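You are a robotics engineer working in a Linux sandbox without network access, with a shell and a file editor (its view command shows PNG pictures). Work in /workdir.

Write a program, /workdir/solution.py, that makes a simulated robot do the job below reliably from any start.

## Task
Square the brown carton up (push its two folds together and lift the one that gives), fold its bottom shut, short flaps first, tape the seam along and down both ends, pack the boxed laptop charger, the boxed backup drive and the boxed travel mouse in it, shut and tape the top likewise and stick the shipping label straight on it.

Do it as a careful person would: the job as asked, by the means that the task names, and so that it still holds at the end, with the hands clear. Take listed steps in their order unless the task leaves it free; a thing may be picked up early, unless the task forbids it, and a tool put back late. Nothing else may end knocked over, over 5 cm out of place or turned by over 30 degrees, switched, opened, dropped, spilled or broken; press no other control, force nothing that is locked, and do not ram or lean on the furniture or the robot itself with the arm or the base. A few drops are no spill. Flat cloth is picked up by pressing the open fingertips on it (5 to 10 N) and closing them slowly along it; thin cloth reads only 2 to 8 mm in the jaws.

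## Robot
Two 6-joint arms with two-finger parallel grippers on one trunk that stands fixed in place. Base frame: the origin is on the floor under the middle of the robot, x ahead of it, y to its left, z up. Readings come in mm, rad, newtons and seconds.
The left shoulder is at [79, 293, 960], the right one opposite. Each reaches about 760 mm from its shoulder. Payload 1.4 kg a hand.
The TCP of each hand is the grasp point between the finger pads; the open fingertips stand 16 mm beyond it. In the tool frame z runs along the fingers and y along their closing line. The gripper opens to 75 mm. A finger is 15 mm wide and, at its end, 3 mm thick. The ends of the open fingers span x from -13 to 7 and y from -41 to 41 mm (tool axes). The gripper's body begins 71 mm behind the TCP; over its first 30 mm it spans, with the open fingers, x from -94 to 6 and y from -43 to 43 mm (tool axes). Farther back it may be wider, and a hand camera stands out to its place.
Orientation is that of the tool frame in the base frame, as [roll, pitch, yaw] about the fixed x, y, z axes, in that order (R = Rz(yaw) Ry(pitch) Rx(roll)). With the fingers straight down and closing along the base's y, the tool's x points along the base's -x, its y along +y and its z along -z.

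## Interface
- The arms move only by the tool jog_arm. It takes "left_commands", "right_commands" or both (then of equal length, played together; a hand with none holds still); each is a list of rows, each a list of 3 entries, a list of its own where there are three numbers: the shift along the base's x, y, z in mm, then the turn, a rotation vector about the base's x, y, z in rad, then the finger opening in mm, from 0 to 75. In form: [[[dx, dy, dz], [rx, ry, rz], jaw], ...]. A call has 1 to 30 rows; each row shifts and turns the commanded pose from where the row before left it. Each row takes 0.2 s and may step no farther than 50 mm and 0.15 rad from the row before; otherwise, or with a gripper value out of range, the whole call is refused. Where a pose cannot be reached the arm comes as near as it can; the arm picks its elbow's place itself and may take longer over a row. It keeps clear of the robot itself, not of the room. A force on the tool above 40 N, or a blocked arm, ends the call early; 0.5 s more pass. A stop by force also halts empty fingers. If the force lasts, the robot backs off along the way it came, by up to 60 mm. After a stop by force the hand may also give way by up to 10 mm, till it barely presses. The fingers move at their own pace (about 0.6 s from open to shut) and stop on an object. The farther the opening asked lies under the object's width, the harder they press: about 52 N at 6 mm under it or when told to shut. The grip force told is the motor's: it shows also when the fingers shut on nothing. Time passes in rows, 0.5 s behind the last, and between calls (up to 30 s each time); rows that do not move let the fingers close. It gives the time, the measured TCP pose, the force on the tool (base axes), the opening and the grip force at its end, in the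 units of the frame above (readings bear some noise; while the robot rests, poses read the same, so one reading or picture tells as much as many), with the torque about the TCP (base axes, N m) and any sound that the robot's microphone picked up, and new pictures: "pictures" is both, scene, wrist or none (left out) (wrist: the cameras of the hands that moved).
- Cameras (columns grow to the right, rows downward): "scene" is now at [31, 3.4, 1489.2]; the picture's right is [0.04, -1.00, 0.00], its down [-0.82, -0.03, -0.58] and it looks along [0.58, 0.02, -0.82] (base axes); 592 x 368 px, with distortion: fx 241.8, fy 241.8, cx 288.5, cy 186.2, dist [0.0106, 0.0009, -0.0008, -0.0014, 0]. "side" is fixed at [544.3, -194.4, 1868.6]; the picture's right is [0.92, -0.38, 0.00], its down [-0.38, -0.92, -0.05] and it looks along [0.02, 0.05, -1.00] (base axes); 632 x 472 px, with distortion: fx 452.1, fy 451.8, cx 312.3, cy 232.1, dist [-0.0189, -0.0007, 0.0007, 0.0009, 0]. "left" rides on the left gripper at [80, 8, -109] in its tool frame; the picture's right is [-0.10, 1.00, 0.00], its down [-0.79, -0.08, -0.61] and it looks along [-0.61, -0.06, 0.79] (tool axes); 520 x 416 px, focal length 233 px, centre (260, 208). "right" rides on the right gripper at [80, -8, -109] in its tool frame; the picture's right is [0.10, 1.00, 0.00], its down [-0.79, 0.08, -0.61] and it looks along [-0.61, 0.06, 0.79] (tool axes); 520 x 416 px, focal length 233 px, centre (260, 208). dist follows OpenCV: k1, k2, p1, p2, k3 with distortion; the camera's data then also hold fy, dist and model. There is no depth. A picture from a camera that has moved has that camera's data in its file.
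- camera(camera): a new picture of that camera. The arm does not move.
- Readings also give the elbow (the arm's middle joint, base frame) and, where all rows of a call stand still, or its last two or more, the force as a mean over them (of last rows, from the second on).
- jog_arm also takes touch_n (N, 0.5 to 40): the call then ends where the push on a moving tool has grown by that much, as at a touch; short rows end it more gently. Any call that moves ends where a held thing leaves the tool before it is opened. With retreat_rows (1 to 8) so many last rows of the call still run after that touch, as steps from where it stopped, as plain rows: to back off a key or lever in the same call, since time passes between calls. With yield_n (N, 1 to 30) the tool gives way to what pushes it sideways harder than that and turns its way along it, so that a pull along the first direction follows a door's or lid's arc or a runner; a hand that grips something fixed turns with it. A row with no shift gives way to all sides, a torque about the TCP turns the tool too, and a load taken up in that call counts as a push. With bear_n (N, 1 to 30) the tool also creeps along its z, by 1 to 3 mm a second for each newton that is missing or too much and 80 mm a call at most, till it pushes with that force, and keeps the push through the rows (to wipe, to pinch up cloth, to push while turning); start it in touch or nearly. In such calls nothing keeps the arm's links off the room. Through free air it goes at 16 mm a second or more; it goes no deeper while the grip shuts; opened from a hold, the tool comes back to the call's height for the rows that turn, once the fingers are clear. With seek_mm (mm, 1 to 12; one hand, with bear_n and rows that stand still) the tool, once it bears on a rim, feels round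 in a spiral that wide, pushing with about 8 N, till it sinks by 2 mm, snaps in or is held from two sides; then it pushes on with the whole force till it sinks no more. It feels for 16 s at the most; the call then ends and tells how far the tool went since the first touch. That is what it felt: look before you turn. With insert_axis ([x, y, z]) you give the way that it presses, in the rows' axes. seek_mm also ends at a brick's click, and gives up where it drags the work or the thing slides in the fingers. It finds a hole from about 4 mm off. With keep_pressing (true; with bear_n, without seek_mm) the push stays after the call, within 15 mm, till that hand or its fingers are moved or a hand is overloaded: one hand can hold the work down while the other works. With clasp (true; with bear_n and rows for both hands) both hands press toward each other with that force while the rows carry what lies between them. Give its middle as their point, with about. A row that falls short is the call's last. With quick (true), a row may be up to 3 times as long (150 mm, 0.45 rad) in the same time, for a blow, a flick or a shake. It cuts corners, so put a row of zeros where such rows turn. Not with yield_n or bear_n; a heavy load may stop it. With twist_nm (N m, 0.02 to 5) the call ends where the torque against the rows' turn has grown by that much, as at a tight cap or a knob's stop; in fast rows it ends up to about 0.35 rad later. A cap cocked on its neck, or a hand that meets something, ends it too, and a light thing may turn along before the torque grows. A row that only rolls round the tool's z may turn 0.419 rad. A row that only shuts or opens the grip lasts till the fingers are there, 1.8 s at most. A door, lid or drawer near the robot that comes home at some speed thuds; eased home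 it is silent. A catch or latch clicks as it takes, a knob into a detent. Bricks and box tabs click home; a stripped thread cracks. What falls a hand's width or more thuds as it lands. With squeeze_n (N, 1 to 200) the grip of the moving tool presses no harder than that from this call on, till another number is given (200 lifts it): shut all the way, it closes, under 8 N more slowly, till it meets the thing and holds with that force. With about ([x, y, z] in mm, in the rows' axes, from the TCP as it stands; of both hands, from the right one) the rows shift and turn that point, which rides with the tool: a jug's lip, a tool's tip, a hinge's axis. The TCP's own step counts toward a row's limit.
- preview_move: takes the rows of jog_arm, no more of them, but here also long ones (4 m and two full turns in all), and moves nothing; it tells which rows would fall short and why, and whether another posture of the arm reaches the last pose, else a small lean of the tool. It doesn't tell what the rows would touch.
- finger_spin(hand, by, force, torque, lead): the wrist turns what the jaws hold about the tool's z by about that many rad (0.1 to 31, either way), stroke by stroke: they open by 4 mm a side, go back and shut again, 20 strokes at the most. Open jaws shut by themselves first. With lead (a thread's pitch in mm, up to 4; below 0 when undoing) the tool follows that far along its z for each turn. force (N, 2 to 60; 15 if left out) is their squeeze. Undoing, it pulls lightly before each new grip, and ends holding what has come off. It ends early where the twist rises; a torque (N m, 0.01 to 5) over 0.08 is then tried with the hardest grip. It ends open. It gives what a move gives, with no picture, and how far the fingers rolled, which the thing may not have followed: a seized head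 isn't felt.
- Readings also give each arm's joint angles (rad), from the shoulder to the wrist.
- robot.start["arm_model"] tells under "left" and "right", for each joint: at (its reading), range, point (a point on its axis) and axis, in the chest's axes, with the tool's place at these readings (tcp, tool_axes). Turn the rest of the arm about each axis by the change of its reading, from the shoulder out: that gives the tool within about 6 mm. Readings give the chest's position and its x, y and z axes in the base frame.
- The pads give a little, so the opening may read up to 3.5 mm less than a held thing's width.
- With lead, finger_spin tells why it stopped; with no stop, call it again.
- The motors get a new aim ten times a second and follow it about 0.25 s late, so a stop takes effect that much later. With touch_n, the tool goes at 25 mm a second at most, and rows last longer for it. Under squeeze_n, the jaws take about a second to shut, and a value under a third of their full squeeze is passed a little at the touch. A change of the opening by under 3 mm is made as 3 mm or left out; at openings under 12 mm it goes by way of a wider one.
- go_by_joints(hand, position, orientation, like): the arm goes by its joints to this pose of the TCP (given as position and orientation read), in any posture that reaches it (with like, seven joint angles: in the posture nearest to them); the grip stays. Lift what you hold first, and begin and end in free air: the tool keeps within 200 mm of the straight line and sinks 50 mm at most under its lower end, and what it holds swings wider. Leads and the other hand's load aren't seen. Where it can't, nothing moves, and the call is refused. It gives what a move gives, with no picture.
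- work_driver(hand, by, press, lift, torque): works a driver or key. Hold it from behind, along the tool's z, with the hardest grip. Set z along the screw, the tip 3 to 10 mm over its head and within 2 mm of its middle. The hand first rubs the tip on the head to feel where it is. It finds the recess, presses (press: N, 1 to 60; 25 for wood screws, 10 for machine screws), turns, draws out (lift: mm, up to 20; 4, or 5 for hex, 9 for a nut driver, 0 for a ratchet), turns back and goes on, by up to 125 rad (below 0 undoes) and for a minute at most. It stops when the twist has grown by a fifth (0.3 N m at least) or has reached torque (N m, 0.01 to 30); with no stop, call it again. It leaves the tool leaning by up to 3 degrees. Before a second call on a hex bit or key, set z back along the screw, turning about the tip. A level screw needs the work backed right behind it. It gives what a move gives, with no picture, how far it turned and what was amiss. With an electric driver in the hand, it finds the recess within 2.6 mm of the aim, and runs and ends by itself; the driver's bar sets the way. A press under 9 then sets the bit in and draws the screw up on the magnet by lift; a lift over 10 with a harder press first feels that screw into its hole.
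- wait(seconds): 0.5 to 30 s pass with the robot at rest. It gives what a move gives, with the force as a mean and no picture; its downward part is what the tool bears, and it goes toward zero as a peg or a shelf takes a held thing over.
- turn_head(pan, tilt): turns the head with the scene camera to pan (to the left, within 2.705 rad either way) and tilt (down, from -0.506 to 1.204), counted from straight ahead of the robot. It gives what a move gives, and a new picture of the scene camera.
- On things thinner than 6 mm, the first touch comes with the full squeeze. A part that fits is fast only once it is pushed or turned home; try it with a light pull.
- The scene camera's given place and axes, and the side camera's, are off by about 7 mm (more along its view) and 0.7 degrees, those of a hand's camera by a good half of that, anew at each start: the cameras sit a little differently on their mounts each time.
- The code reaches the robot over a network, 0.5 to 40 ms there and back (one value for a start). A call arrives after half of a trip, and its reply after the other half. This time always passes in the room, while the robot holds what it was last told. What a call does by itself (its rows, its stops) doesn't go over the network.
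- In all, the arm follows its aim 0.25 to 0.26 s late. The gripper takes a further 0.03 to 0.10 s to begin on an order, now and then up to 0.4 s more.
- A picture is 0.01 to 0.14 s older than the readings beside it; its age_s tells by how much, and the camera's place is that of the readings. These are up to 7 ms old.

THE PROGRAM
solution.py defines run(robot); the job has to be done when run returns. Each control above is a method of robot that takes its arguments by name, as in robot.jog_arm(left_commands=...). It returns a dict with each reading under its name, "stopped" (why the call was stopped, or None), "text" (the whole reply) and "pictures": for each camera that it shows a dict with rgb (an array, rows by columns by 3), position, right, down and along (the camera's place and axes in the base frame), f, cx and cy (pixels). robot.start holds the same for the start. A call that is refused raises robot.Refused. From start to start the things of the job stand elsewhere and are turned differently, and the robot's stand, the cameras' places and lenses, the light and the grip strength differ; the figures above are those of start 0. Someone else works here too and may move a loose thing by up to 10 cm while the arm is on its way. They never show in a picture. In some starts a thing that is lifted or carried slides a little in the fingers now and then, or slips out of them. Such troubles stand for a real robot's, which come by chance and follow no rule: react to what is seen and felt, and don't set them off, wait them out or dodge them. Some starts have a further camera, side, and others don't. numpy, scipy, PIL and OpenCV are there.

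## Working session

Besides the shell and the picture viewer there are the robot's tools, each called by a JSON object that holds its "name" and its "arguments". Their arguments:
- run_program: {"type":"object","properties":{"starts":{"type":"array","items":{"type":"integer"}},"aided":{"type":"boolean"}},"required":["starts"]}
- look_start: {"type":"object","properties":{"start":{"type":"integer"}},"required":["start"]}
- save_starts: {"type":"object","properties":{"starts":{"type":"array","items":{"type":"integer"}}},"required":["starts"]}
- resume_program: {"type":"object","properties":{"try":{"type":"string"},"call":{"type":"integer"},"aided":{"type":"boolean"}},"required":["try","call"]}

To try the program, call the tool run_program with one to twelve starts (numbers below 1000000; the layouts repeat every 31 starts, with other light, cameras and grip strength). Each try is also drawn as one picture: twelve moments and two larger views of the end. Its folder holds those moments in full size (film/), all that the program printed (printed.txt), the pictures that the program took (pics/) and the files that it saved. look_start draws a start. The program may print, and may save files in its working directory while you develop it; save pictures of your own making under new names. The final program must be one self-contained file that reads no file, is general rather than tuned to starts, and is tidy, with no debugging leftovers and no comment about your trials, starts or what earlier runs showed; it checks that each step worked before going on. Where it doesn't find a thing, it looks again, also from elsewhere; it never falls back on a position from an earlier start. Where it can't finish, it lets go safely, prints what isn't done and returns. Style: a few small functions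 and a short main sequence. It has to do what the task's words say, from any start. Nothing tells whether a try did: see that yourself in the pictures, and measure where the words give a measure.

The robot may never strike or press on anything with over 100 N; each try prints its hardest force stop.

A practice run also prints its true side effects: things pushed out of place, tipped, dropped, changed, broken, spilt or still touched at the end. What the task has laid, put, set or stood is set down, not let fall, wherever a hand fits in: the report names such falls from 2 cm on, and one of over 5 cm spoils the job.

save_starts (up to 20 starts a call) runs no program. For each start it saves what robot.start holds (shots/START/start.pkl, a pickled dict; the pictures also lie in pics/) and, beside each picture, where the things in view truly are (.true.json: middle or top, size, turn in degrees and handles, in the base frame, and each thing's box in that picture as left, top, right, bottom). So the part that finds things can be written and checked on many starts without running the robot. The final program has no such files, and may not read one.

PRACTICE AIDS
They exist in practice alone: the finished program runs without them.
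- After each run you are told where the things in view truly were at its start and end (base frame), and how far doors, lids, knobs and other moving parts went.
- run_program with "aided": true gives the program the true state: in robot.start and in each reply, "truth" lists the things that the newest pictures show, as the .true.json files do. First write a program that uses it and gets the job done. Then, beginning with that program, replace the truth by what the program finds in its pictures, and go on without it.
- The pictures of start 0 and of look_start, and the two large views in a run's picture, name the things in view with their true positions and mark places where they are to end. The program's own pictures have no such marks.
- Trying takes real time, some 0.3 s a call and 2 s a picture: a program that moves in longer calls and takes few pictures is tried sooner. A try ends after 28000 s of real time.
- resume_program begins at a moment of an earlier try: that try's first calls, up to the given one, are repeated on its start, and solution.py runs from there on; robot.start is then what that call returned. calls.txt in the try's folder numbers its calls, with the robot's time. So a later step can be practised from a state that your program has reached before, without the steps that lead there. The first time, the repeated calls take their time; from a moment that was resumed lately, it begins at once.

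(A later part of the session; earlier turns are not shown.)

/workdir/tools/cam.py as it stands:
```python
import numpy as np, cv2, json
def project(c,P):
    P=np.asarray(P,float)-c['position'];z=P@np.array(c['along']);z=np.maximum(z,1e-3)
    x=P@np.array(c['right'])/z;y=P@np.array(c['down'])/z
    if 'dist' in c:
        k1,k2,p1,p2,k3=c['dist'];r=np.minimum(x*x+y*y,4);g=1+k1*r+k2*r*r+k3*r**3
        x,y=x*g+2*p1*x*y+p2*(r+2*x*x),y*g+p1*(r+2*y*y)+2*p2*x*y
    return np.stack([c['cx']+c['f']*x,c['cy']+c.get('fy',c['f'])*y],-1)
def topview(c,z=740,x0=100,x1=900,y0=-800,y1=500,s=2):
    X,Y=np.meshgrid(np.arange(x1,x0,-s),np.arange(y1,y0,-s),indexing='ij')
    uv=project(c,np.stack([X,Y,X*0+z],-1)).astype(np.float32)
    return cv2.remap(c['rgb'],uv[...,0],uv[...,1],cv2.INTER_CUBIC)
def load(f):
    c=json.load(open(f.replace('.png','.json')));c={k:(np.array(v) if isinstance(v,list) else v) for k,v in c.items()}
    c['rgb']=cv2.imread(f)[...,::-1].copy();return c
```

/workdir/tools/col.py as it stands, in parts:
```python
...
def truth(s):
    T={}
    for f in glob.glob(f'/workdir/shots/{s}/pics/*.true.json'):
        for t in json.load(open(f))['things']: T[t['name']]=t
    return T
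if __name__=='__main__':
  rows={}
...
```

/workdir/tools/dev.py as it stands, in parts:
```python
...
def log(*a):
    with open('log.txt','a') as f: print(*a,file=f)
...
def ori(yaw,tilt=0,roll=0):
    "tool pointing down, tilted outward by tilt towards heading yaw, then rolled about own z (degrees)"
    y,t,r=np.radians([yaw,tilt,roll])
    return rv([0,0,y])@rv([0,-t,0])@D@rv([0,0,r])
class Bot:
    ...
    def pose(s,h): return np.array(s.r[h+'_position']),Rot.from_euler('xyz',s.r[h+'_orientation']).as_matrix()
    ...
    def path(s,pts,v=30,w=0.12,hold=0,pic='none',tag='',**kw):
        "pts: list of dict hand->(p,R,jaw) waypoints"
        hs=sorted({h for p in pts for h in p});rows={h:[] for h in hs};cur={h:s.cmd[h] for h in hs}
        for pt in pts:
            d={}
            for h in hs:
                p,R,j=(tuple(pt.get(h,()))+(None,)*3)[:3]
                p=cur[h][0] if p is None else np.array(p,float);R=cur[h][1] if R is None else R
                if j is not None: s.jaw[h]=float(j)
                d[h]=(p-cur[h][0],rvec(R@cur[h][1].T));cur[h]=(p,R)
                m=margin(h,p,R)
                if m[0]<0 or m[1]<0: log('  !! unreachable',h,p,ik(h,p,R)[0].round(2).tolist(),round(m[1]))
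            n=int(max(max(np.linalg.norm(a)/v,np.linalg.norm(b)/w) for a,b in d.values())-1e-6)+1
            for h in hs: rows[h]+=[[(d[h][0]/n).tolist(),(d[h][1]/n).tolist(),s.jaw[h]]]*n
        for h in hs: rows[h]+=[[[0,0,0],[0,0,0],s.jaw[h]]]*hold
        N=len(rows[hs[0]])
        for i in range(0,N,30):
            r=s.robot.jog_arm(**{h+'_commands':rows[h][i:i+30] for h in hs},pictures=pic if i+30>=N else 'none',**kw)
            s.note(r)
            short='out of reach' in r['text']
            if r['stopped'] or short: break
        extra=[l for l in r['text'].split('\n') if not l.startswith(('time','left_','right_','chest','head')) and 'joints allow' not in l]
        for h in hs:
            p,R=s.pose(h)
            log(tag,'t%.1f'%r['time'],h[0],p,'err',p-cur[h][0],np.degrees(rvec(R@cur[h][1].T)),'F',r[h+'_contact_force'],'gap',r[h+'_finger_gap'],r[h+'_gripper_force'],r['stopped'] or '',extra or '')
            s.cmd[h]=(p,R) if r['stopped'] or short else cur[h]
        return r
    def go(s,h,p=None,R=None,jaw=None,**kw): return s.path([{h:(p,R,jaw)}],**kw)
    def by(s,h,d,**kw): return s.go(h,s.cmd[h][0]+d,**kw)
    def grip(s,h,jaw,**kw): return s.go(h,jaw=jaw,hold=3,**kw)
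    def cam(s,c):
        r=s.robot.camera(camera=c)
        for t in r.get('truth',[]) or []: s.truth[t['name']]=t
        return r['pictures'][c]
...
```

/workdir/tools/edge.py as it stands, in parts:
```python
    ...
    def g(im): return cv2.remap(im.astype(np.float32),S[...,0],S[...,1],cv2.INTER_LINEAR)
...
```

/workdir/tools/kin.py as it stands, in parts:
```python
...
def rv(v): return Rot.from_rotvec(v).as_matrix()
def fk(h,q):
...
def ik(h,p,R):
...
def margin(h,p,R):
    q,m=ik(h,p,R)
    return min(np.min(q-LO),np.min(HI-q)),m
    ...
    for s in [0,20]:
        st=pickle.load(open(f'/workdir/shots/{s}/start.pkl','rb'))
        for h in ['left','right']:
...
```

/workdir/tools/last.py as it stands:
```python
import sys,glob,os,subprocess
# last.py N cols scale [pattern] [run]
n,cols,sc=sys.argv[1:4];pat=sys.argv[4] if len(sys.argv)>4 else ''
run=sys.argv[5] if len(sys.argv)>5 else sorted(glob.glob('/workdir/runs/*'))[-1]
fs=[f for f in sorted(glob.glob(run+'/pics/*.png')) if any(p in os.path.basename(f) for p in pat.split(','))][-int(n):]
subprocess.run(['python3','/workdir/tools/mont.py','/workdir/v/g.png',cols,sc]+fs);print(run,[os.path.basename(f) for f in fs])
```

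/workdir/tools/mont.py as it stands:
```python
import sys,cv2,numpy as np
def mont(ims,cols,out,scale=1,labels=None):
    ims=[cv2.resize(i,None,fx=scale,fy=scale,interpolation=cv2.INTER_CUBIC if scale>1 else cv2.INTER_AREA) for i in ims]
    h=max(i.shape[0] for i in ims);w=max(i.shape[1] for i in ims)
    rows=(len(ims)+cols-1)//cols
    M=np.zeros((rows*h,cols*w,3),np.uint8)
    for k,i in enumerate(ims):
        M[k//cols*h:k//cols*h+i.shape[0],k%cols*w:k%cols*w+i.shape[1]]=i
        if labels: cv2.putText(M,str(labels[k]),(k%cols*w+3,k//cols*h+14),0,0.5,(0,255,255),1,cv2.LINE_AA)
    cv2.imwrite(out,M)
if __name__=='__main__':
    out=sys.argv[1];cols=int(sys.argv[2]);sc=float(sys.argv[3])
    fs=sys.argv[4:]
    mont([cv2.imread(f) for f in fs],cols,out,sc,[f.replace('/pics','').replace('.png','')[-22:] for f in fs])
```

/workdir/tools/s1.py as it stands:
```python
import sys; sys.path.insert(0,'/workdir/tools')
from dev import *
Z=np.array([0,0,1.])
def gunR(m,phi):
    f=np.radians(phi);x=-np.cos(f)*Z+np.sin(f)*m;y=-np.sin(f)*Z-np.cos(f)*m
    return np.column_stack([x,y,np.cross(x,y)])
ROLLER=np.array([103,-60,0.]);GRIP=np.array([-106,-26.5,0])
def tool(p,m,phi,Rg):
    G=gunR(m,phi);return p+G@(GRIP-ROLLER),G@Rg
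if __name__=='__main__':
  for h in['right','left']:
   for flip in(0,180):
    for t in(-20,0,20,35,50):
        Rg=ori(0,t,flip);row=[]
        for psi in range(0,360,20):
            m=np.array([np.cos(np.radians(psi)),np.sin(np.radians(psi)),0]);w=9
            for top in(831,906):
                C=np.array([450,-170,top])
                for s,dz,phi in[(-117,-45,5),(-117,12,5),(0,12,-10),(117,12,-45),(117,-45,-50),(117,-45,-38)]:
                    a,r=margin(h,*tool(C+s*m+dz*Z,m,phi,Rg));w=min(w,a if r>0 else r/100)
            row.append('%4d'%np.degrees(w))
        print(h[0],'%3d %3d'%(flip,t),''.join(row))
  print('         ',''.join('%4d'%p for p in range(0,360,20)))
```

```bash
cd /workdir && cut -c1-200 $(ls -d runs/* | tail -1)/log.txt | paste - - | sed 's/gap 2[0-9.]* 5[0-9.]*//' | head -48; python3 tools/last.py 4 2 0.8 side
```

```text
 t35.2 l [298.8 249.9 949.5] err [-1.2 -0.1 -0.5] [-0.1  0.5  0.8] F [2.1, -0.7, 0.6] gap 75.1 0.1  	 t36.6 r [ 455.3 -344.4 1001.9] err [1.7 0.8 1.9] [ 0.1  0.1 -0.1] F [1.1, -0.4, -4.2]   
 t37.9 r [ 454.5 -344.5  965.8] err [0.9 0.7 5.8] [ 0.1 -0.3  0. ] F [-0.3, -0.2, -3.2]   	      roller [ 432.1 -279.1  765.8] phi 10.0 [] [450.0, -115.0, 742.0]
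 t39.0 r [ 459.4 -340.8  962.2] err [ 5.8  4.4 17.2] [ 1.  -2.7  1. ] F [0.0, -0.5, 2.0]   	      roller [ 444.1 -272.5  762.4] phi 10.0 [] [450.0, -115.0, 745.0]
 t40.2 r [ 464.2 -339.1  960.4] err [10.6  6.1 30.4] [ 2.  -5.5  1.8] F [-1.4, -0.1, 8.2]   	      roller [ 457.6 -267.6  761.3] phi 10.1 [] [450.0, -115.0, 745.0]
 t41.3 r [ 467.4 -338.4  959.4] err [13.8  6.8 39.4] [ 2.4 -7.4  2. ] F [-0.7, -0.1, 13.0]   	      roller [ 467.  -265.4  760.7] phi 9.9 [] [450.0, -115.0, 745.0]
 t43.0 r [ 462.7 -320.8  961.9] err [17.6  0.8 41.9] [-0.1 -9.4  1.4] F [0.6, -2.8, 8.7]   	      roller [ 470.7 -256.3  760.5] phi 6.9 [] [450.0, -115.0, 745.0]
 t44.8 r [ 456.1 -300.4  963.4] err [19.5 -2.3 43.4] [ -1.6 -10.5   1.2] F [0.2, -1.8, 7.5]   	      roller [ 468.3 -241.1  760.6] phi 5.1 [] [450.0, -115.0, 745.0]
 t46.5 r [ 448.6 -275.2  963. ] err [20.5 -0.6 43. ] [ -0.8 -10.3   1.1] F [0.8, -1.5, 6.7]   	      roller [ 460.1 -213.1  761. ] phi 5.9 [] [450.0, -115.0, 742.0]
 t48.2 r [ 438.7 -250.4  961.5] err [19.1  0.7 41.5] [ 0.  -9.9  1. ] F [1.6, -1.0, 6.2]   	      roller [ 448.6 -185.3  760.4] phi 6.9 [] [450.0, -115.0, 742.0]
 t50.6 r [ 419.8 -249.6  978. ] err [0.2 1.5 3. ] [-0.6 -0.6  1.1] F [0.0, 0.4, -3.8]   	      roller [ 397.2 -186.9  777.1] phi 9.2 [] [450.0, -115.0, 742.0]
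 t52.9 r [ 421.  -249.3 1033.3] err [1.4 1.8 3.3] [-0.6 -0.7  1.1] F [-0.1, 0.2, -6.0]   	      roller [ 398.8 -186.9  832.3] phi 9.1 [] [450.0, -115.0, 742.0]
 t55.3 r [ 556.3 -420.9  959.4] err [ 6.2 -2.4  7.4] [-2.2 -2.6 -1.9] F [-2.0, 1.1, -4.3]   	 t56.6 r [ 555.7 -419.5  922.6] err [ 5.6 -1.  10.6] [-1.7 -2.7 -1.7] F [-0.1, -0.5, -2.6] gap 21.8 57.5  
      roller [ 516.9 -284.1  764.6] phi 32.5 [] [450.0, -115.0, 745.0]	 t57.8 r [ 554.3 -415.4  914.5] err [ 4.2  3.1 17.5] [ 1.1 -2.3 -1.2] F [-0.7, 0.0, 1.9]   
      roller [ 513.1 -273.1  763.3] phi 35.3 [] [450.0, -115.0, 745.0]	 t58.9 r [ 552.2 -410.6  904.5] err [ 2.1  7.9 22.5] [ 4.4 -1.1 -0.7] F [-0.2, -1.5, 3.8]   
      roller [ 506.6 -260.2  762.7] phi 38.8 [] [450.0, -115.0, 745.0]	 t60.0 r [ 550.6 -408.4  897.3] err [ 0.5 10.1 25.3] [ 6.3 -0.3 -0.7] F [-0.5, -1.9, 7.0]   
      roller [ 503.  -253.3  761.3] phi 40.9 [] [450.0, -115.0, 745.0]	 t61.8 r [ 541.5 -382.7  897.1] err [-0.1 12.3 25.1] [ 6.7 -0.8  0.6] F [0.9, -2.5, 7.4]   
      roller [ 491.8 -227.8  761.7] phi 41.1 [] [450.0, -115.0, 745.0]	 t63.5 r [ 533.6 -358.5  898.2] err [ 0.5 13.  26.2] [ 6.5 -1.   0.6] F [1.8, -1.8, 7.5]   
      roller [ 484.3 -204.1  762.1] phi 40.9 [] [450.0, -115.0, 745.0]	 t65.2 r [ 528.3 -338.   901.9] err [ 3.7 10.  29.9] [ 5.5 -2.6  0.4] F [1.1, -1.9, 8.4]   
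      roller [ 483.7 -185.9  761.6] phi 39.3 [] [450.0, -115.0, 742.0]	 t67.0 r [ 521.8 -314.4  901.8] err [ 5.7 10.1 29.8] [ 5.2 -2.9  0.3] F [0.8, 0.2, 7.4]   
      roller [ 478.5 -162.7  760.7] phi 39.0 [] [450.0, -115.0, 742.0]	 t69.3 r [ 521.7 -323.8  933.6] err [5.6 0.7 6.6] [-1.4 -2.9 -0.8] F [-0.5, 0.5, -5.3]   
      roller [ 481.4 -188.5  775.9] phi 32.7 [] [450.0, -115.0, 742.0]	 t71.7 r [ 521.  -324.3  988.3] err [4.9 0.2 6.3] [-1.5 -2.8 -0.9] F [1.0, -0.5, -5.2]   
      roller [ 480.6 -189.   830.6] phi 32.7 [] [450.0, -115.0, 742.0]	
/workdir/runs/012_start1 ['036_side.png', '040_side.png', '053_side.png', '057_side.png']
```

View /workdir/v/g.png

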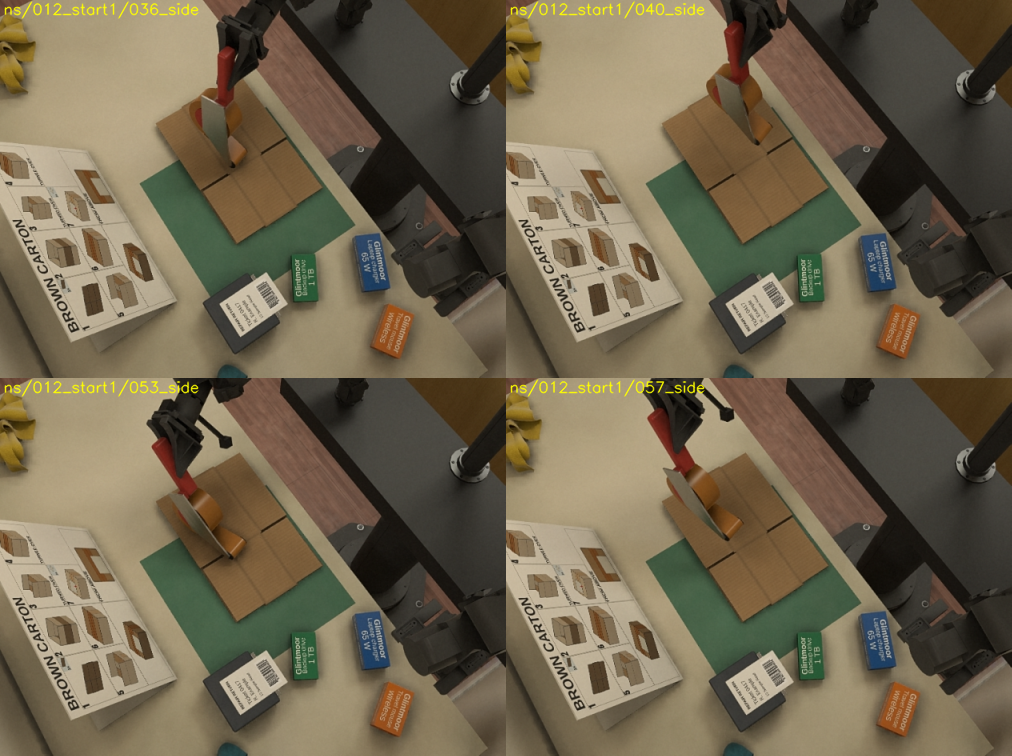

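```bash
cd /workdir && python3 - <<'E'
s=open('tools/dev.py').read()
s=s.replace("""            s.cmd[h]=(p,R) if r['stopped'] or short else cur[h]
""","""            s.cmd[h]=(p,R) if r['stopped'] or short else cur[h]
            if not(r['stopped'] or short):
                with open('q.txt','a') as f: print(int(h=='left'),*ik(h,*cur[h])[0],*np.delete(r[h+'_joint angles'],2),*r.get(h+'_mean force',r[h+'_contact_force']),*r[h+'_ft_torque'],hold,file=f)
""")
s=s.replace("r[h+'_contact_force'],'gap',r[h+'_finger_gap'],r[h+'_gripper_force']","np.array(r.get(h+'_mean force',r[h+'_contact_force'])),'g',r[h+'_finger_gap']")
open('tools/dev.py','w').write(s)
E
cat > solution.py <<'E'
import sys; sys.path.insert(0,'/workdir/tools')
from dev import *
from s1 import gunR,ROLLER,GRIP,Z
def run(robot):
    b=Bot(robot);Rg=ori(0,20,180)
    def gun(p,phi): G=gunR(m,phi);return np.array(p)+G@(GRIP-ROLLER),G@Rg
    def rol():
        p,R=b.pose('right');G=R@Rg.T;log('      roller',p+G@(ROLLER-GRIP),'phi %.1f lean %.1f'%(np.degrees(np.arctan2(G[:,0]@m,-G[2,0])),np.degrees(G[2,2])),[k for k in b.truth if 'tape' in k][1:],b.truth['brown carton']['centre'])
    b.go('left',[300,300,1000],D)
    for P,phi,psi in(([480,-300,0.],-35,110),([500,-300,0.],-65,120),([480,-130,0.],-20,135)):
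        P=np.array(P);m=rv([0,0,np.radians(psi)])[:,0]
        b.go('right',*gun(P+[0,0,800],phi),hold=1)
        for z in(765,745,725,705):
            p,R=gun(P+[0,0,z],phi);k=max(0,760-z)
            b.go('right',p-k*.25*np.cross(m,Z),rv(m*np.radians(k*.15))@R,hold=3);rol()
        robot.wait(seconds=2)
        for s in range(2):
            b.by('right',40*m,v=8,hold=2);rol()
        b.cam('side')
        b.by('right',[0,0,110],v=8,hold=2);rol()
        b.cam('side');b.cam('scene')
        if b.r['right_contact_force'][2]<-7: break
E
```

```text
(no output)
```

{"name": "resume_program", "arguments": {"try": "010_start1", "call": 16, "aided": true}}

```text
start 1: the program ran to its end; ended at 89 s after 37 calls; force stops 0; side effects: ct gun is still touched; picture: runs/013_start1/film.png
truly, at the start (base frame, mm): brown carton middle [450.0, -115.0, 742.0], turned -90.0 degrees; boxed laptop charger middle [350.0, 186.0, 757.0], turned 62.0 degrees; brown carton inside top [410.0, -115.0, 818.0], turned -90.0 degrees; boxed backup drive middle [489.0, 132.0, 752.0], turned -122.0 degrees; boxed travel mouse middle [402.0, 323.0, 758.0], turned 32.0 degrees; shipping label middle [614.0, 120.0, 815.0], turned -90.0 degrees; brown carton left bottom flap middle [370.0, -85.0, 748.0], turned to 0.0 degrees (shut 90.0, open 0.0); brown carton front bottom flap middle [366.0, -115.0, 742.0], turned to 0.0 degrees (shut 90.0, open 0.0); brown carton left wall middle [450.0, -85.0, 748.0], turned to 2.0 degrees (shut 90.0, open 0.0); brown carton back bottom flap middle [366.0, -265.0, 751.0], turned to 0.0 degrees (shut 90.0, open 0.0); brown carton back wall middle [450.0, -265.0, 751.0], turned to 178.0 degrees (shut 90.0, open 0.0); brown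 carton left top flap middle [530.0, -85.0, 748.0], turned to 0.0 degrees (shut 90.0, open 0.0); brown carton front top flap middle [534.0, -115.0, 742.0], turned to 0.0 degrees (shut 90.0, open 0.0); brown carton back top flap middle [534.0, -265.0, 751.0], turned to 0.0 degrees (shut 90.0, open 0.0); label feeder middle [640.0, 120.0, 777.0], turned -90.0 degrees
truly, at the end (base frame, mm): brown carton middle [450.0, -115.0, 742.0], turned -90.0 degrees; boxed laptop charger middle [350.0, 186.0, 757.0], turned 62.0 degrees; brown carton inside top [410.0, -115.0, 818.0], turned -90.0 degrees; boxed backup drive middle [489.0, 132.0, 752.0], turned -122.0 degrees; boxed travel mouse middle [402.0, 323.0, 758.0], turned 32.0 degrees; shipping label middle [614.0, 120.0, 815.0], turned -90.0 degrees; red tape gun middle [408.0, -88.0, 967.0], turned -54.0 degrees; brown carton left bottom flap middle [370.0, -85.0, 748.0], turned to 0.0 degrees (shut 90.0, open 0.0); brown carton left wall middle [450.0, -85.0, 748.0], turned to 2.0 degrees (shut 90.0, open 0.0); brown carton front bottom flap middle [366.0, -115.0, 742.0], turned to 0.3 degrees (shut 90.0, open 0.0); brown carton left top flap middle [530.0, -85.0, 748.0], turned to 0.3 degrees (shut 90.0, open 0.0); brown carton front top flap middle [534.0, -115.0, 742.0], turned to 0.0 degrees (shut 90.0, open 0.0); brown carton back bottom flap middle [366.0, -265.0, 751.0], turned to -0.0 degrees (shut 90.0, open 0.0); brown carton back wall middle [450.0, -265.0, 751.0], turned to 178.0 degrees (shut 90.0, open 0.0); brown carton back top flap middle [534.0, -265.0, 751.0], turned to 0.4 degrees (shut 90.0, open 0.0); label feeder middle [640.0, 120.0, 777.0], turned -90.0 degrees
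truly, parts that move: brown carton left bottom flap turns from 90 (shut) to 0 (open) degrees: 0 at the start, 0 to 0 on the way, 0 at the end; brown carton front bottom flap turns from 90 (shut) to 0 (open) degrees: 0 at the start, 0 to 0.4 on the way, 0.3 at the end; brown carton left wall turns from 90 (shut) to 0 (open) degrees: 2 at the start, 2 to 2 on the way, 2 at the end; brown carton back bottom flap turns from 90 (shut) to 0 (open) degrees: 0 at the start, 0 to 0 on the way, -0 at the end; brown carton back wall turns from 90 (shut) to 0 (open) degrees: 178 at the start, 178 to 178 on the way, 178 at the end; brown carton left top flap turns from 90 (shut) to 0 (open) degrees: 0 at the start, 0 to 0.4 on the way, 0.3 at the end; brown carton front top flap turns from 90 (shut) to 0 (open) degrees: 0 at the start, 0 to 0 on the way, 0 at the end; brown carton back top flap turns from 90 (shut) to 0 (open) degrees: 0 at the start, 0 to 0.4 on the way, 0.4 at the end
```

```bash
cd /workdir && cut -c1-200 $(ls -d runs/* | tail -1)/log.txt | sed 's/.*F \[/F [/' | paste - - | head -48; python3 tools/last.py 6 3 0.6 side
```

```text
F [ 0.8 -0.5 -0.3] g 75.1  	F [ 0.9  0.5 -4.1] g 21.8  
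F [-0.1 -0.2 -2.6] g 21.8  	      roller [ 476.1 -301.4  764.2] phi -35.5 lean 2.8 [] [450.0, -115.0, 742.0]
F [-0.1  0.1  0.1] g 21.8  	      roller [ 482.9 -306.8  759.6] phi -37.1 lean 2.5 [] [450.0, -115.0, 745.0]
F [-0.5  0.3  3.4] g 21.8  	      roller [ 487.1 -313.5  757.6] phi -38.8 lean 2.4 [] [450.0, -115.0, 745.0]
F [-0.5  0.3  5.5] g 21.8  	      roller [ 492.4 -322.2  755.6] phi -41.1 lean 2.8 [] [450.0, -115.0, 745.0]
F [-0.1 -1.6  3.8] g 21.8  	      roller [ 477.4 -295.   757.9] phi -43.0 lean 3.6 [] [450.0, -115.0, 745.0]
F [ 0.3 -1.7  5.2] g 21.8  	      roller [ 464.5 -261.9  760. ] phi -43.8 lean 3.7 [] [450.0, -115.0, 745.0]
F [ 0.3 -0.1 -5.4] g 21.8  	      roller [ 421.7 -242.3  823.3] phi -36.7 lean 9.3 [] [450.0, -115.0, 742.0]
F [-0.3  0.1 -2.4] g 21.8  	  !! unreachable right [ 412.4 -148.2  883.7] [0.71, 0.52, 2.78, -1.57, 2.07, -1.08] 364
F [ 0.2  0.4 -3.1] g 21.8  	      roller [ 506.1 -299.6  763.7] phi -64.8 lean 4.3 [] [450.0, -115.0, 742.0]
  !! unreachable right [ 409.1 -150.1  863.7] [0.71, 0.6, 2.78, -1.6, 2.07, -1.07] 363	F [-0.1 -0.2 -1.2] g 21.8  
      roller [ 505.6 -303.4  756. ] phi -66.3 lean 5.3 [] [450.0, -115.0, 745.0]	  !! unreachable right [ 404.8 -152.6  843.7] [0.71, 0.66, 2.78, -1.6, 2.07, -1.06] 362
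F [0.6 0.9 1.1] g 21.8  	      roller [ 504.2 -316.   755.7] phi -70.0 lean 8.6 [] [450.0, -115.0, 745.0]
  !! unreachable right [ 400.5 -155.1  823.7] [0.71, 0.72, 2.77, -1.59, 2.06, -1.05] 360	F [0.7 0.7 5.7] g 21.8  
      roller [ 500.6 -327.3  754.6] phi -73.5 lean 11.9 [] [450.0, -115.0, 745.0]	F [ 0.2 -0.6  2.2] g 21.8  
      roller [ 484.7 -286.   757.1] phi -72.0 lean 8.7 [] [450.0, -115.0, 745.0]	F [ 0.4 -1.3  2.8] g 21.8  
      roller [ 464.3 -257.1  760.8] phi -73.2 lean 9.5 [] [450.0, -115.0, 745.0]	F [ 0.2  0.  -5.2] g 21.8  
      roller [ 448.2 -243.5  826.8] phi -65.6 lean 10.0 [] [450.0, -115.0, 742.0]	F [-1.3 -0.3 -4.7] g 21.8  
F [-0.1 -0.3 -2.9] g 21.8  	      roller [ 472.8 -137.9  763.6] phi -19.6 lean 2.2 [] [450.0, -115.0, 742.0]
F [-0.8  0.3  0.8] g 21.8  	      roller [ 484.7 -136.9  761.8] phi -21.1 lean 0.8 [] [450.0, -115.0, 742.0]
F [-0.5  0.5  3.9] g 21.8  	      roller [ 496.7 -140.7  759.9] phi -23.4 lean 0.3 [] [450.0, -115.0, 742.0]
F [-0.7  0.6  6.9] g 21.8  	      roller [ 509.2 -145.2  757.6] phi -25.8 lean -0.1 [] [450.0, -115.0, 742.0]
F [1.9 0.1 4.3] g 21.8  	      roller [ 488.3 -127.1  758.2] phi -28.4 lean 0.6 [] [450.0, -115.0, 742.0]
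F [0.9 0.1 4.8] g 21.8  	      roller [456.5 -93.5 758.1] phi -27.3 lean 0.2 [] [450.0, -115.0, 742.0]
F [ 0.4  0.2 -5. ] g 21.8  	      roller [ 395.7 -111.7  821.4] phi -21.4 lean 9.0 [] [450.0, -115.0, 742.0]
/workdir/runs/013_start1 ['035_side.png', '038_side.png', '050_side.png', '053_side.png', '065_side.png', '068_side.png']
```

View /workdir/v/g.png

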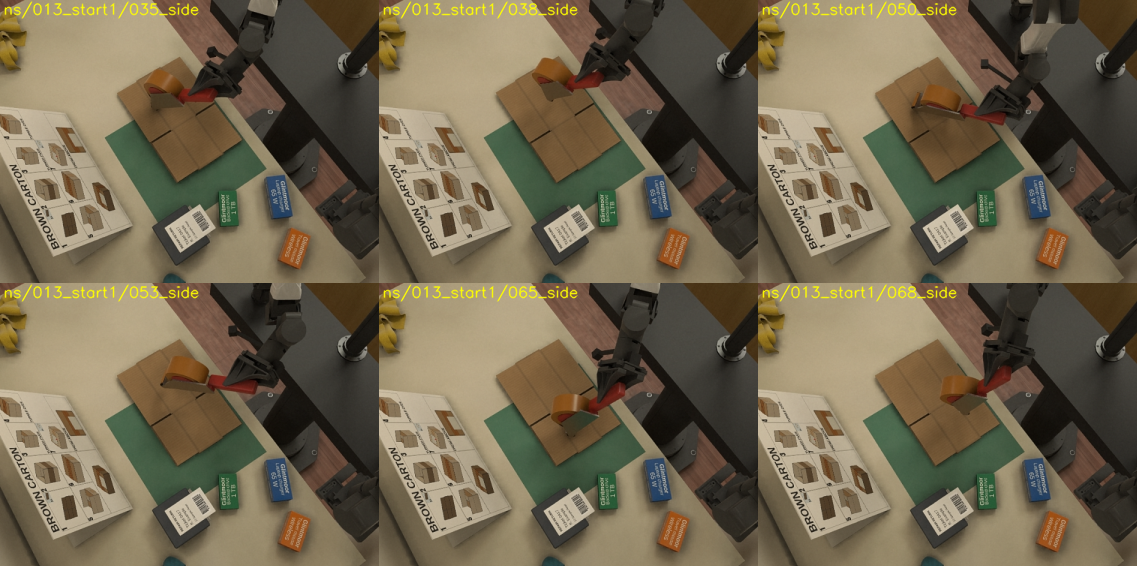

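```bash
cd /workdir && cat > tools/kfit.py <<'E'
import sys,glob; sys.path.insert(0,'/workdir/tools')
from dev import *
np.set_printoptions(precision=2)
d=np.vstack([np.loadtxt(f,ndmin=2) for r in sys.argv[1:] for f in glob.glob(f'/workdir/runs/{r}*/q.txt')])
T=[];E=[]
for r in d:
    h='left' if r[0] else 'right';P,R,A=fk(h,r[7:13])
    if margin(h,*(lambda x:(x[0][-1],x[1]))(fk(h,r[1:7])))[0]<0: continue
    T.append([A[j]@(np.cross((P[-1]-P[j])/1000,r[13:16])+r[16:19]) for j in range(6)]);E.append(r[7:13]-r[1:7])
T=np.array(T);E=np.array(E)
for j in range(6):
    k=np.polyfit(E[:,j],T[:,j],1);print(j,k,np.std(T[:,j]-np.polyval(k,E[:,j])).round(2),np.ptp(T[:,j]).round(2))
if len(T)<40:
  for t,e in zip(T,E): print(t,np.degrees(e))
E
python3 tools/kfit.py 013
```

```text
0 [3.75 0.09] 0.23 0.84
1 [12.06  0.28] 1.53 5.02
2 [15.21  0.07] 1.62 5.32
3 [10.05 -0.17] 0.45 2.78
4 [4.76 0.42] 0.26 1.09
5 [7.53 0.5 ] 0.2 1.77
[ 0.07  0.08 -0.14 -0.22 -0.13  0.07] [ 0.   -0.09  0.49 -1.51 -0.1   1.09]
[ 0.11  1.64  1.62  0.83 -0.23  0.37] [-1.56 -0.65 -1.04  4.86 -5.82 -1.49]
[-0.08  1.09  1.21  0.67 -0.09  0.32] [-1.74 -1.57 -0.9   4.9  -5.31 -2.17]
[ 0.05  0.04  0.06  0.08 -0.02  0.02] [-1.74 -1.73 -1.16  2.36 -5.12 -3.94]
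[ 0.15 -1.17 -1.13 -0.58  0.1  -0.36] [-1.74 -2.4  -1.22 -0.33 -4.59 -5.6 ]
[ 0.11 -2.08 -2.   -1.13  0.25 -0.67] [-1.74 -2.77 -1.37 -2.92 -4.05 -7.95]
[-0.5  -1.39 -1.18 -0.68  0.53 -0.95] [ -1.82  -2.86  -0.65  -3.66  -2.86 -10.88]
[-0.52 -1.82 -1.59 -0.83  0.69 -1.19] [ -1.89  -2.88  -0.15  -4.68  -2.24 -12.81]
[-0.1   1.83  2.13  0.83 -0.3   0.4 ] [-1.72 -1.05 -0.46  1.13 -4.93 -3.82]
[ 0.05  0.9   0.83  0.54 -0.16  0.52] [-3.16 -5.87 -0.24 10.59 -7.29 -0.18]
[-0.15 -0.58 -0.2  -0.25  0.33 -0.85] [ -2.75  -5.84   1.65   0.72  -5.31 -10.21]
[-0.41 -0.58  0.01 -0.14  0.6  -1.06] [ -2.73  -5.19   2.1   -0.58  -4.6  -12.01]
[-0.03  1.55  1.52  0.66 -0.4   0.58] [-2.73 -4.71  0.49  3.99 -7.01 -3.01]
[ 0.13  2.02  2.5   1.28 -0.09  0.3 ] [-1.98 -0.29 -1.43  3.18 -4.1  -2.24]
[-0.1   1.39  1.47  0.81  0.01  0.25] [-1.93 -0.51 -1.41  4.59 -4.21 -2.12]
[ 0.26 -0.2  -0.04  0.06 -0.12  0.12] [-1.92 -1.14 -1.63  1.51 -4.48 -2.17]
[ 0.25 -1.58 -1.5  -0.74 -0.12 -0.03] [-2.   -1.65 -1.67 -1.83 -4.91 -3.31]
[ 0.32 -3.01 -2.82 -1.51 -0.1  -0.25] [-2.05 -2.08 -1.6  -5.1  -5.3  -4.66]
[-0.29 -2.17 -2.63 -1.5   0.23 -0.7 ] [-2.07 -1.91 -1.19 -5.58 -3.85 -8.05]
[-0.16 -2.16 -2.41 -1.33  0.2  -0.62] [-1.94 -2.44 -1.07 -5.56 -3.53 -8.21]
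[-0.04  1.98  2.17  0.94 -0.1   0.24] [-1.83 -0.63 -0.69  2.05 -4.16 -3.06]
```

```bash
cd /workdir/tools
python3 ba1.py ../runs/009_start1 | tail -31 | cut -c1-150; python3 ba1.py ../runs/009_start6 | tail -31 | head -3; sed -n 1,30p ../runs/009_start1/solution.py
```

```text
mat [500.74 -79.94  -0.  ] scene [ 1.02  1.29 -2.34] [ 0.43 -0.08 -0.35]
off [ 1.46 -1.02  1.5  -2.9   1.8   3.64] mount [ 8.    1.26 -9.59] [ 0.09  0.01 -0.1 ]
off [ -0.37   0.37   0.44  -2.47  -1.31 -50.87] mount [-37.72  97.92 -10.62] [-0.13 -0.37 50.74]
l 146 1.00 0.20 dq [ 1.12 -2.85  5.3  -3.94  1.36  1.08] tcp err [-10.12  -7.16   1.47] vs model [-8.46  0.18 -2.03] ang 4.7
l 172 1.04 0.26 dq [ 0.68 -1.94  3.53 -3.01  1.11  0.74] tcp err [-7.69 -5.71  2.36] vs model [-7.04  0.33 -1.07] ang 4.2
l 139 1.62 0.22 dq [ 1.27 -2.49  4.28 -3.21  0.84  0.98] tcp err [-9.13 -9.52  1.21] vs model [-8.62 -2.68 -1.09] ang 4.4
l 140 0.22 0.16 dq [ 0.09 -0.11  0.3  -0.17  0.12 -0.02] tcp err [ -2.33 -10.8    2.67] vs model [-0.53 -0.1  -0.43] ang 3.5
l 185 0.85 0.20 dq [ 1.04  0.26 -0.26  0.17  0.88  0.97] tcp err [ -2.38 -10.56   1.47] vs model [-1.87 -3.51  0.53] ang 4.6
l 221 0.44 0.19 dq [-0.09  0.   -0.38  0.34 -0.42 -0.03] tcp err [ -0.39 -10.16   4.14] vs model [-0.16 -0.94  1.31] ang 4.7
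l 177 0.66 0.18 dq [-0.31 -0.55  1.35 -1.25 -0.16 -0.22] tcp err [ 1.8  -8.41 -1.42] vs model [ 0.49  2.04 -2.13] ang 4.1
l 135 0.72 0.18 dq [-0.25 -1.32  2.04 -0.89  0.21 -0.23] tcp err [ 0.54 -6.96  2.09] vs model [-2.29  4.25  0.31] ang 3.7
l 167 0.95 0.21 dq [-0.34 -0.48  0.78 -0.64 -0.01 -0.4 ] tcp err [ 2.54 -5.98  0.15] vs model [ 0.06  2.66 -0.54] ang 3.6
l 181 0.68 0.27 dq [ 0.07 -3.14  6.46 -4.05  0.12  0.36] tcp err [-4.34 -8.28 -1.85] vs model [-5.44  2.51 -4.68] ang 4.6
l 154 0.97 0.39 dq [-1.11 -1.06  1.92 -1.3  -1.14 -0.99] tcp err [ 2.62 -2.59  1.44] vs model [-0.99  6.52 -1.03] ang 3.9
l 163 0.57 0.27 dq [ 0.73 -1.44  2.4  -1.85  0.83  0.69] tcp err [-5.65 -7.67  2.59] vs model [-5.17 -1.06 -0.41] ang 4.1
l 207 0.53 0.26 dq [-0.07 -0.68  1.12 -0.89 -0.01 -0.41] tcp err [ 2.27 -6.65 -1.91] vs model [-0.99  1.14 -1.12] ang 3.7
l 215 0.72 0.29 dq [ 0.07 -0.35  0.53 -0.38 -0.12  0.04] tcp err [ 1.06 -8.27 -0.75] vs model [-1.17 -0.21 -0.48] ang 4.0
r 204 0.85 0.13 dq [-0.18 -0.8   1.02 -0.84 -0.11 -0.12] tcp err [  0.4  -31.17 -15.51] vs model [-1.05 -1.12 -0.98] ang 50.9
r 213 0.65 0.27 dq [ 1.2  -2.59  4.04 -2.84  0.99  1.55] tcp err [24.04 32.44  5.78] vs model [-8.63  2.13 -1.21] ang 50.4
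r 166 0.93 0.27 dq [ 1.37 -1.37  2.17 -1.82  1.3   1.25] tcp err [13.31 40.   12.63] vs model [-6.43  3.39 -0.27] ang 51.1
r 219 0.46 0.30 dq [ 0.29  0.06  0.2  -0.22  0.34  0.24] tcp err [ 33.86 -17.14  -1.05] vs model [-0.92  0.96 -1.16] ang 50.6
r 147 1.17 0.20 dq [-0.12 -1.17  2.4  -1.56  0.12  0.31] tcp err [ 11.02 -33.51  -3.04] vs model [-1.24 -2.51 -1.87] ang 49.6
r 220 1.53 0.33 dq [ 0.63 -2.22  4.6  -3.25  0.79  0.95] tcp err [38.92 -5.43 -5.25] vs model [-4.78  1.48 -2.76] ang 50.5
r 183 0.54 0.17 dq [ 0.37  0.06  0.56 -0.73  0.51  0.7 ] tcp err [32.19 -0.15 15.75] vs model [-1.24  0.47 -1.74] ang 49.3
r 180 0.78 0.14 dq [ 0.09 -0.55  1.67 -1.63  0.36  0.2 ] tcp err [  1.03 -31.66 -12.98] vs model [-0.74 -1.31 -3.64] ang 50.0
r 210 1.12 0.25 dq [ 0.34 -0.62  0.85 -1.07  0.48  0.53] tcp err [ 36.42 -20.14   2.14] vs model [-0.35  1.02  0.57] ang 51.3
r 244 0.61 0.35 dq [ 0.43 -0.36  0.73 -0.78  0.31  0.42] tcp err [ 33.45 -17.45   0.33] vs model [-1.45  1.72 -0.8 ] ang 50.6
r 170 1.16 0.25 dq [ 1.21 -1.63  3.8  -2.95  1.25  1.44] tcp err [25.5  33.24  3.81] vs model [-7.31  3.24 -3.26] ang 50.7
r 169 1.36 0.25 dq [ 1.51 -0.87  2.12 -1.8   1.08  1.38] tcp err [17.39 39.82  6.69] vs model [-7.78  4.6  -2.73] ang 50.8
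r 224 0.53 0.32 dq [ 0.56  0.    0.28 -0.42  0.57  0.28] tcp err [ 31.21 -19.71  -3.83] vs model [-1.07  2.08 -0.97] ang 51.0
r 204 0.57 0.12 dq [-0.41 -0.65  1.19 -1.18 -0.34 -0.34] tcp err [ -5.49 -30.12 -16.76] vs model [-0.42 -2.24 -1.21] ang 50.5
mat [549.35 -30.46  -0.  ] scene [ 0.6  -0.71 -2.4 ] [ 0.55 -0.51 -0.15]
off [-0.09  1.12 -0.96  2.36  2.03  1.03] mount [-2.57 -3.97  0.23] [0.01 0.23 0.15]
off [-0.22  0.15  0.18 -0.97 -0.7  -0.2 ] mount [ 5.1   1.91 -3.57] [ 0.24 -0.66 -0.12]
import sys; sys.path.insert(0,'/workdir/tools')
from dev import *
import pickle
def run(robot):
    b=Bot(robot);rng=np.random.default_rng(1);out=[]
    park={'left':([250,450,980],ori(20,0)),'right':([250,-500,980],ori(-20,0))}
    b.path([park],hold=1)
    r=robot.camera(camera='scene');out.append(('scene',r))
    for h in('left','right'):
        sg=1 if h=='left' else -1;n=0
        while n<14:
            T=np.array([rng.uniform(420,560),rng.uniform(-150,150),750])
            hd=np.degrees(np.arctan2(T[1]-300*sg,T[0]-60))
            p,R=lookpose(h,T,rng.uniform(260,380),hd+rng.uniform(-40,40),rng.uniform(30,75),rng.uniform(-80,80))
            m=margin(h,p,R)
            if m[0]<0.2 or m[1]<25 or p[2]<900 or p[0]<250 or p[0]>560: continue
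            p0,R0=b.cmd[h];w=rvec(R@R0.T)
            if min(min(margin(h,p0+(p-p0)*t,rv(w*t)@R0)) for t in np.linspace(0,1,12))<0.05: continue
            r=b.go(h,p,R,hold=2,pic='wrist');out.append((h,r));n+=1
        b.go(h,*park[h])
    pickle.dump(out,open('data.pkl','wb'))
```

```bash
cd /workdir && cat tools/col.py | head -12; cat > tools/lay.py <<'E'
import sys; sys.path.insert(0,'/workdir/tools')
from dev import *
from cam import *
import pickle,glob,json
def truth(s):
    T={}
    for f in glob.glob(f'/workdir/shots/{s}/pics/*.true.json'):
        j=json.load(open(f))
        for t in (j if isinstance(j,list) else j['things']): T[t['name']]=t
    return T
if __name__=='__main__':
  ims=[]
  for s in range(31):
    st=pickle.load(open(f'/workdir/shots/{s}/start.pkl','rb'));T=truth(s)
    im=topview(st['pictures']['side'],x0=150,x1=900,y0=-750,y1=450,s=5)[...,::-1].copy()
    im=np.clip(im*(190/np.percentile(im,90)),0,255).astype(np.uint8)
    px=lambda P:np.round(np.c_[(450-P[:,1])/5,(900-P[:,0])/5]).astype(np.int32)
    for n,t in T.items():
        c=np.array(t.get('centre',[0,0,0]));R=rv([0,0,np.radians(t.get('yaw',0))]);Q=np.array([[1,1,0],[1,-1,0],[-1,-1,0],[-1,1,0]])*.5
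        if n=='brown carton': cv2.polylines(im,[px((Q*[360,243,0]+[75,0,0])@R.T+c)],True,(0,0,255));cv2.circle(im,tuple(px((c+R@[255,0,0])[None])[0].tolist()),3,(0,0,255),-1)
        elif n.startswith(('boxed','label','red')): cv2.polylines(im,[px((Q*t['size'])@R.T+c)],True,(255,0,0))
    cv2.drawMarker(im,(90+30,90),(0,255,255),0,8);cv2.putText(im,str(s),(2,12),0,.45,(0,255,255));ims.append(im)
  ims+=[ims[0]*0]*5
  cv2.imwrite('/workdir/v/g.png',np.vstack([np.hstack(ims[i:i+6]) for i in range(0,36,6)]))
E
python3 tools/lay.py
```

```text
import sys; sys.path.insert(0,'/workdir/tools')
from dev import *
from cam import *
import pickle,json,glob
np.set_printoptions(precision=2)
def truth(s):
    T={}
    for f in glob.glob(f'/workdir/shots/{s}/pics/*.true.json'):
        for t in json.load(open(f))['things']: T[t['name']]=t
    return T
if __name__=='__main__':
  rows={}
```

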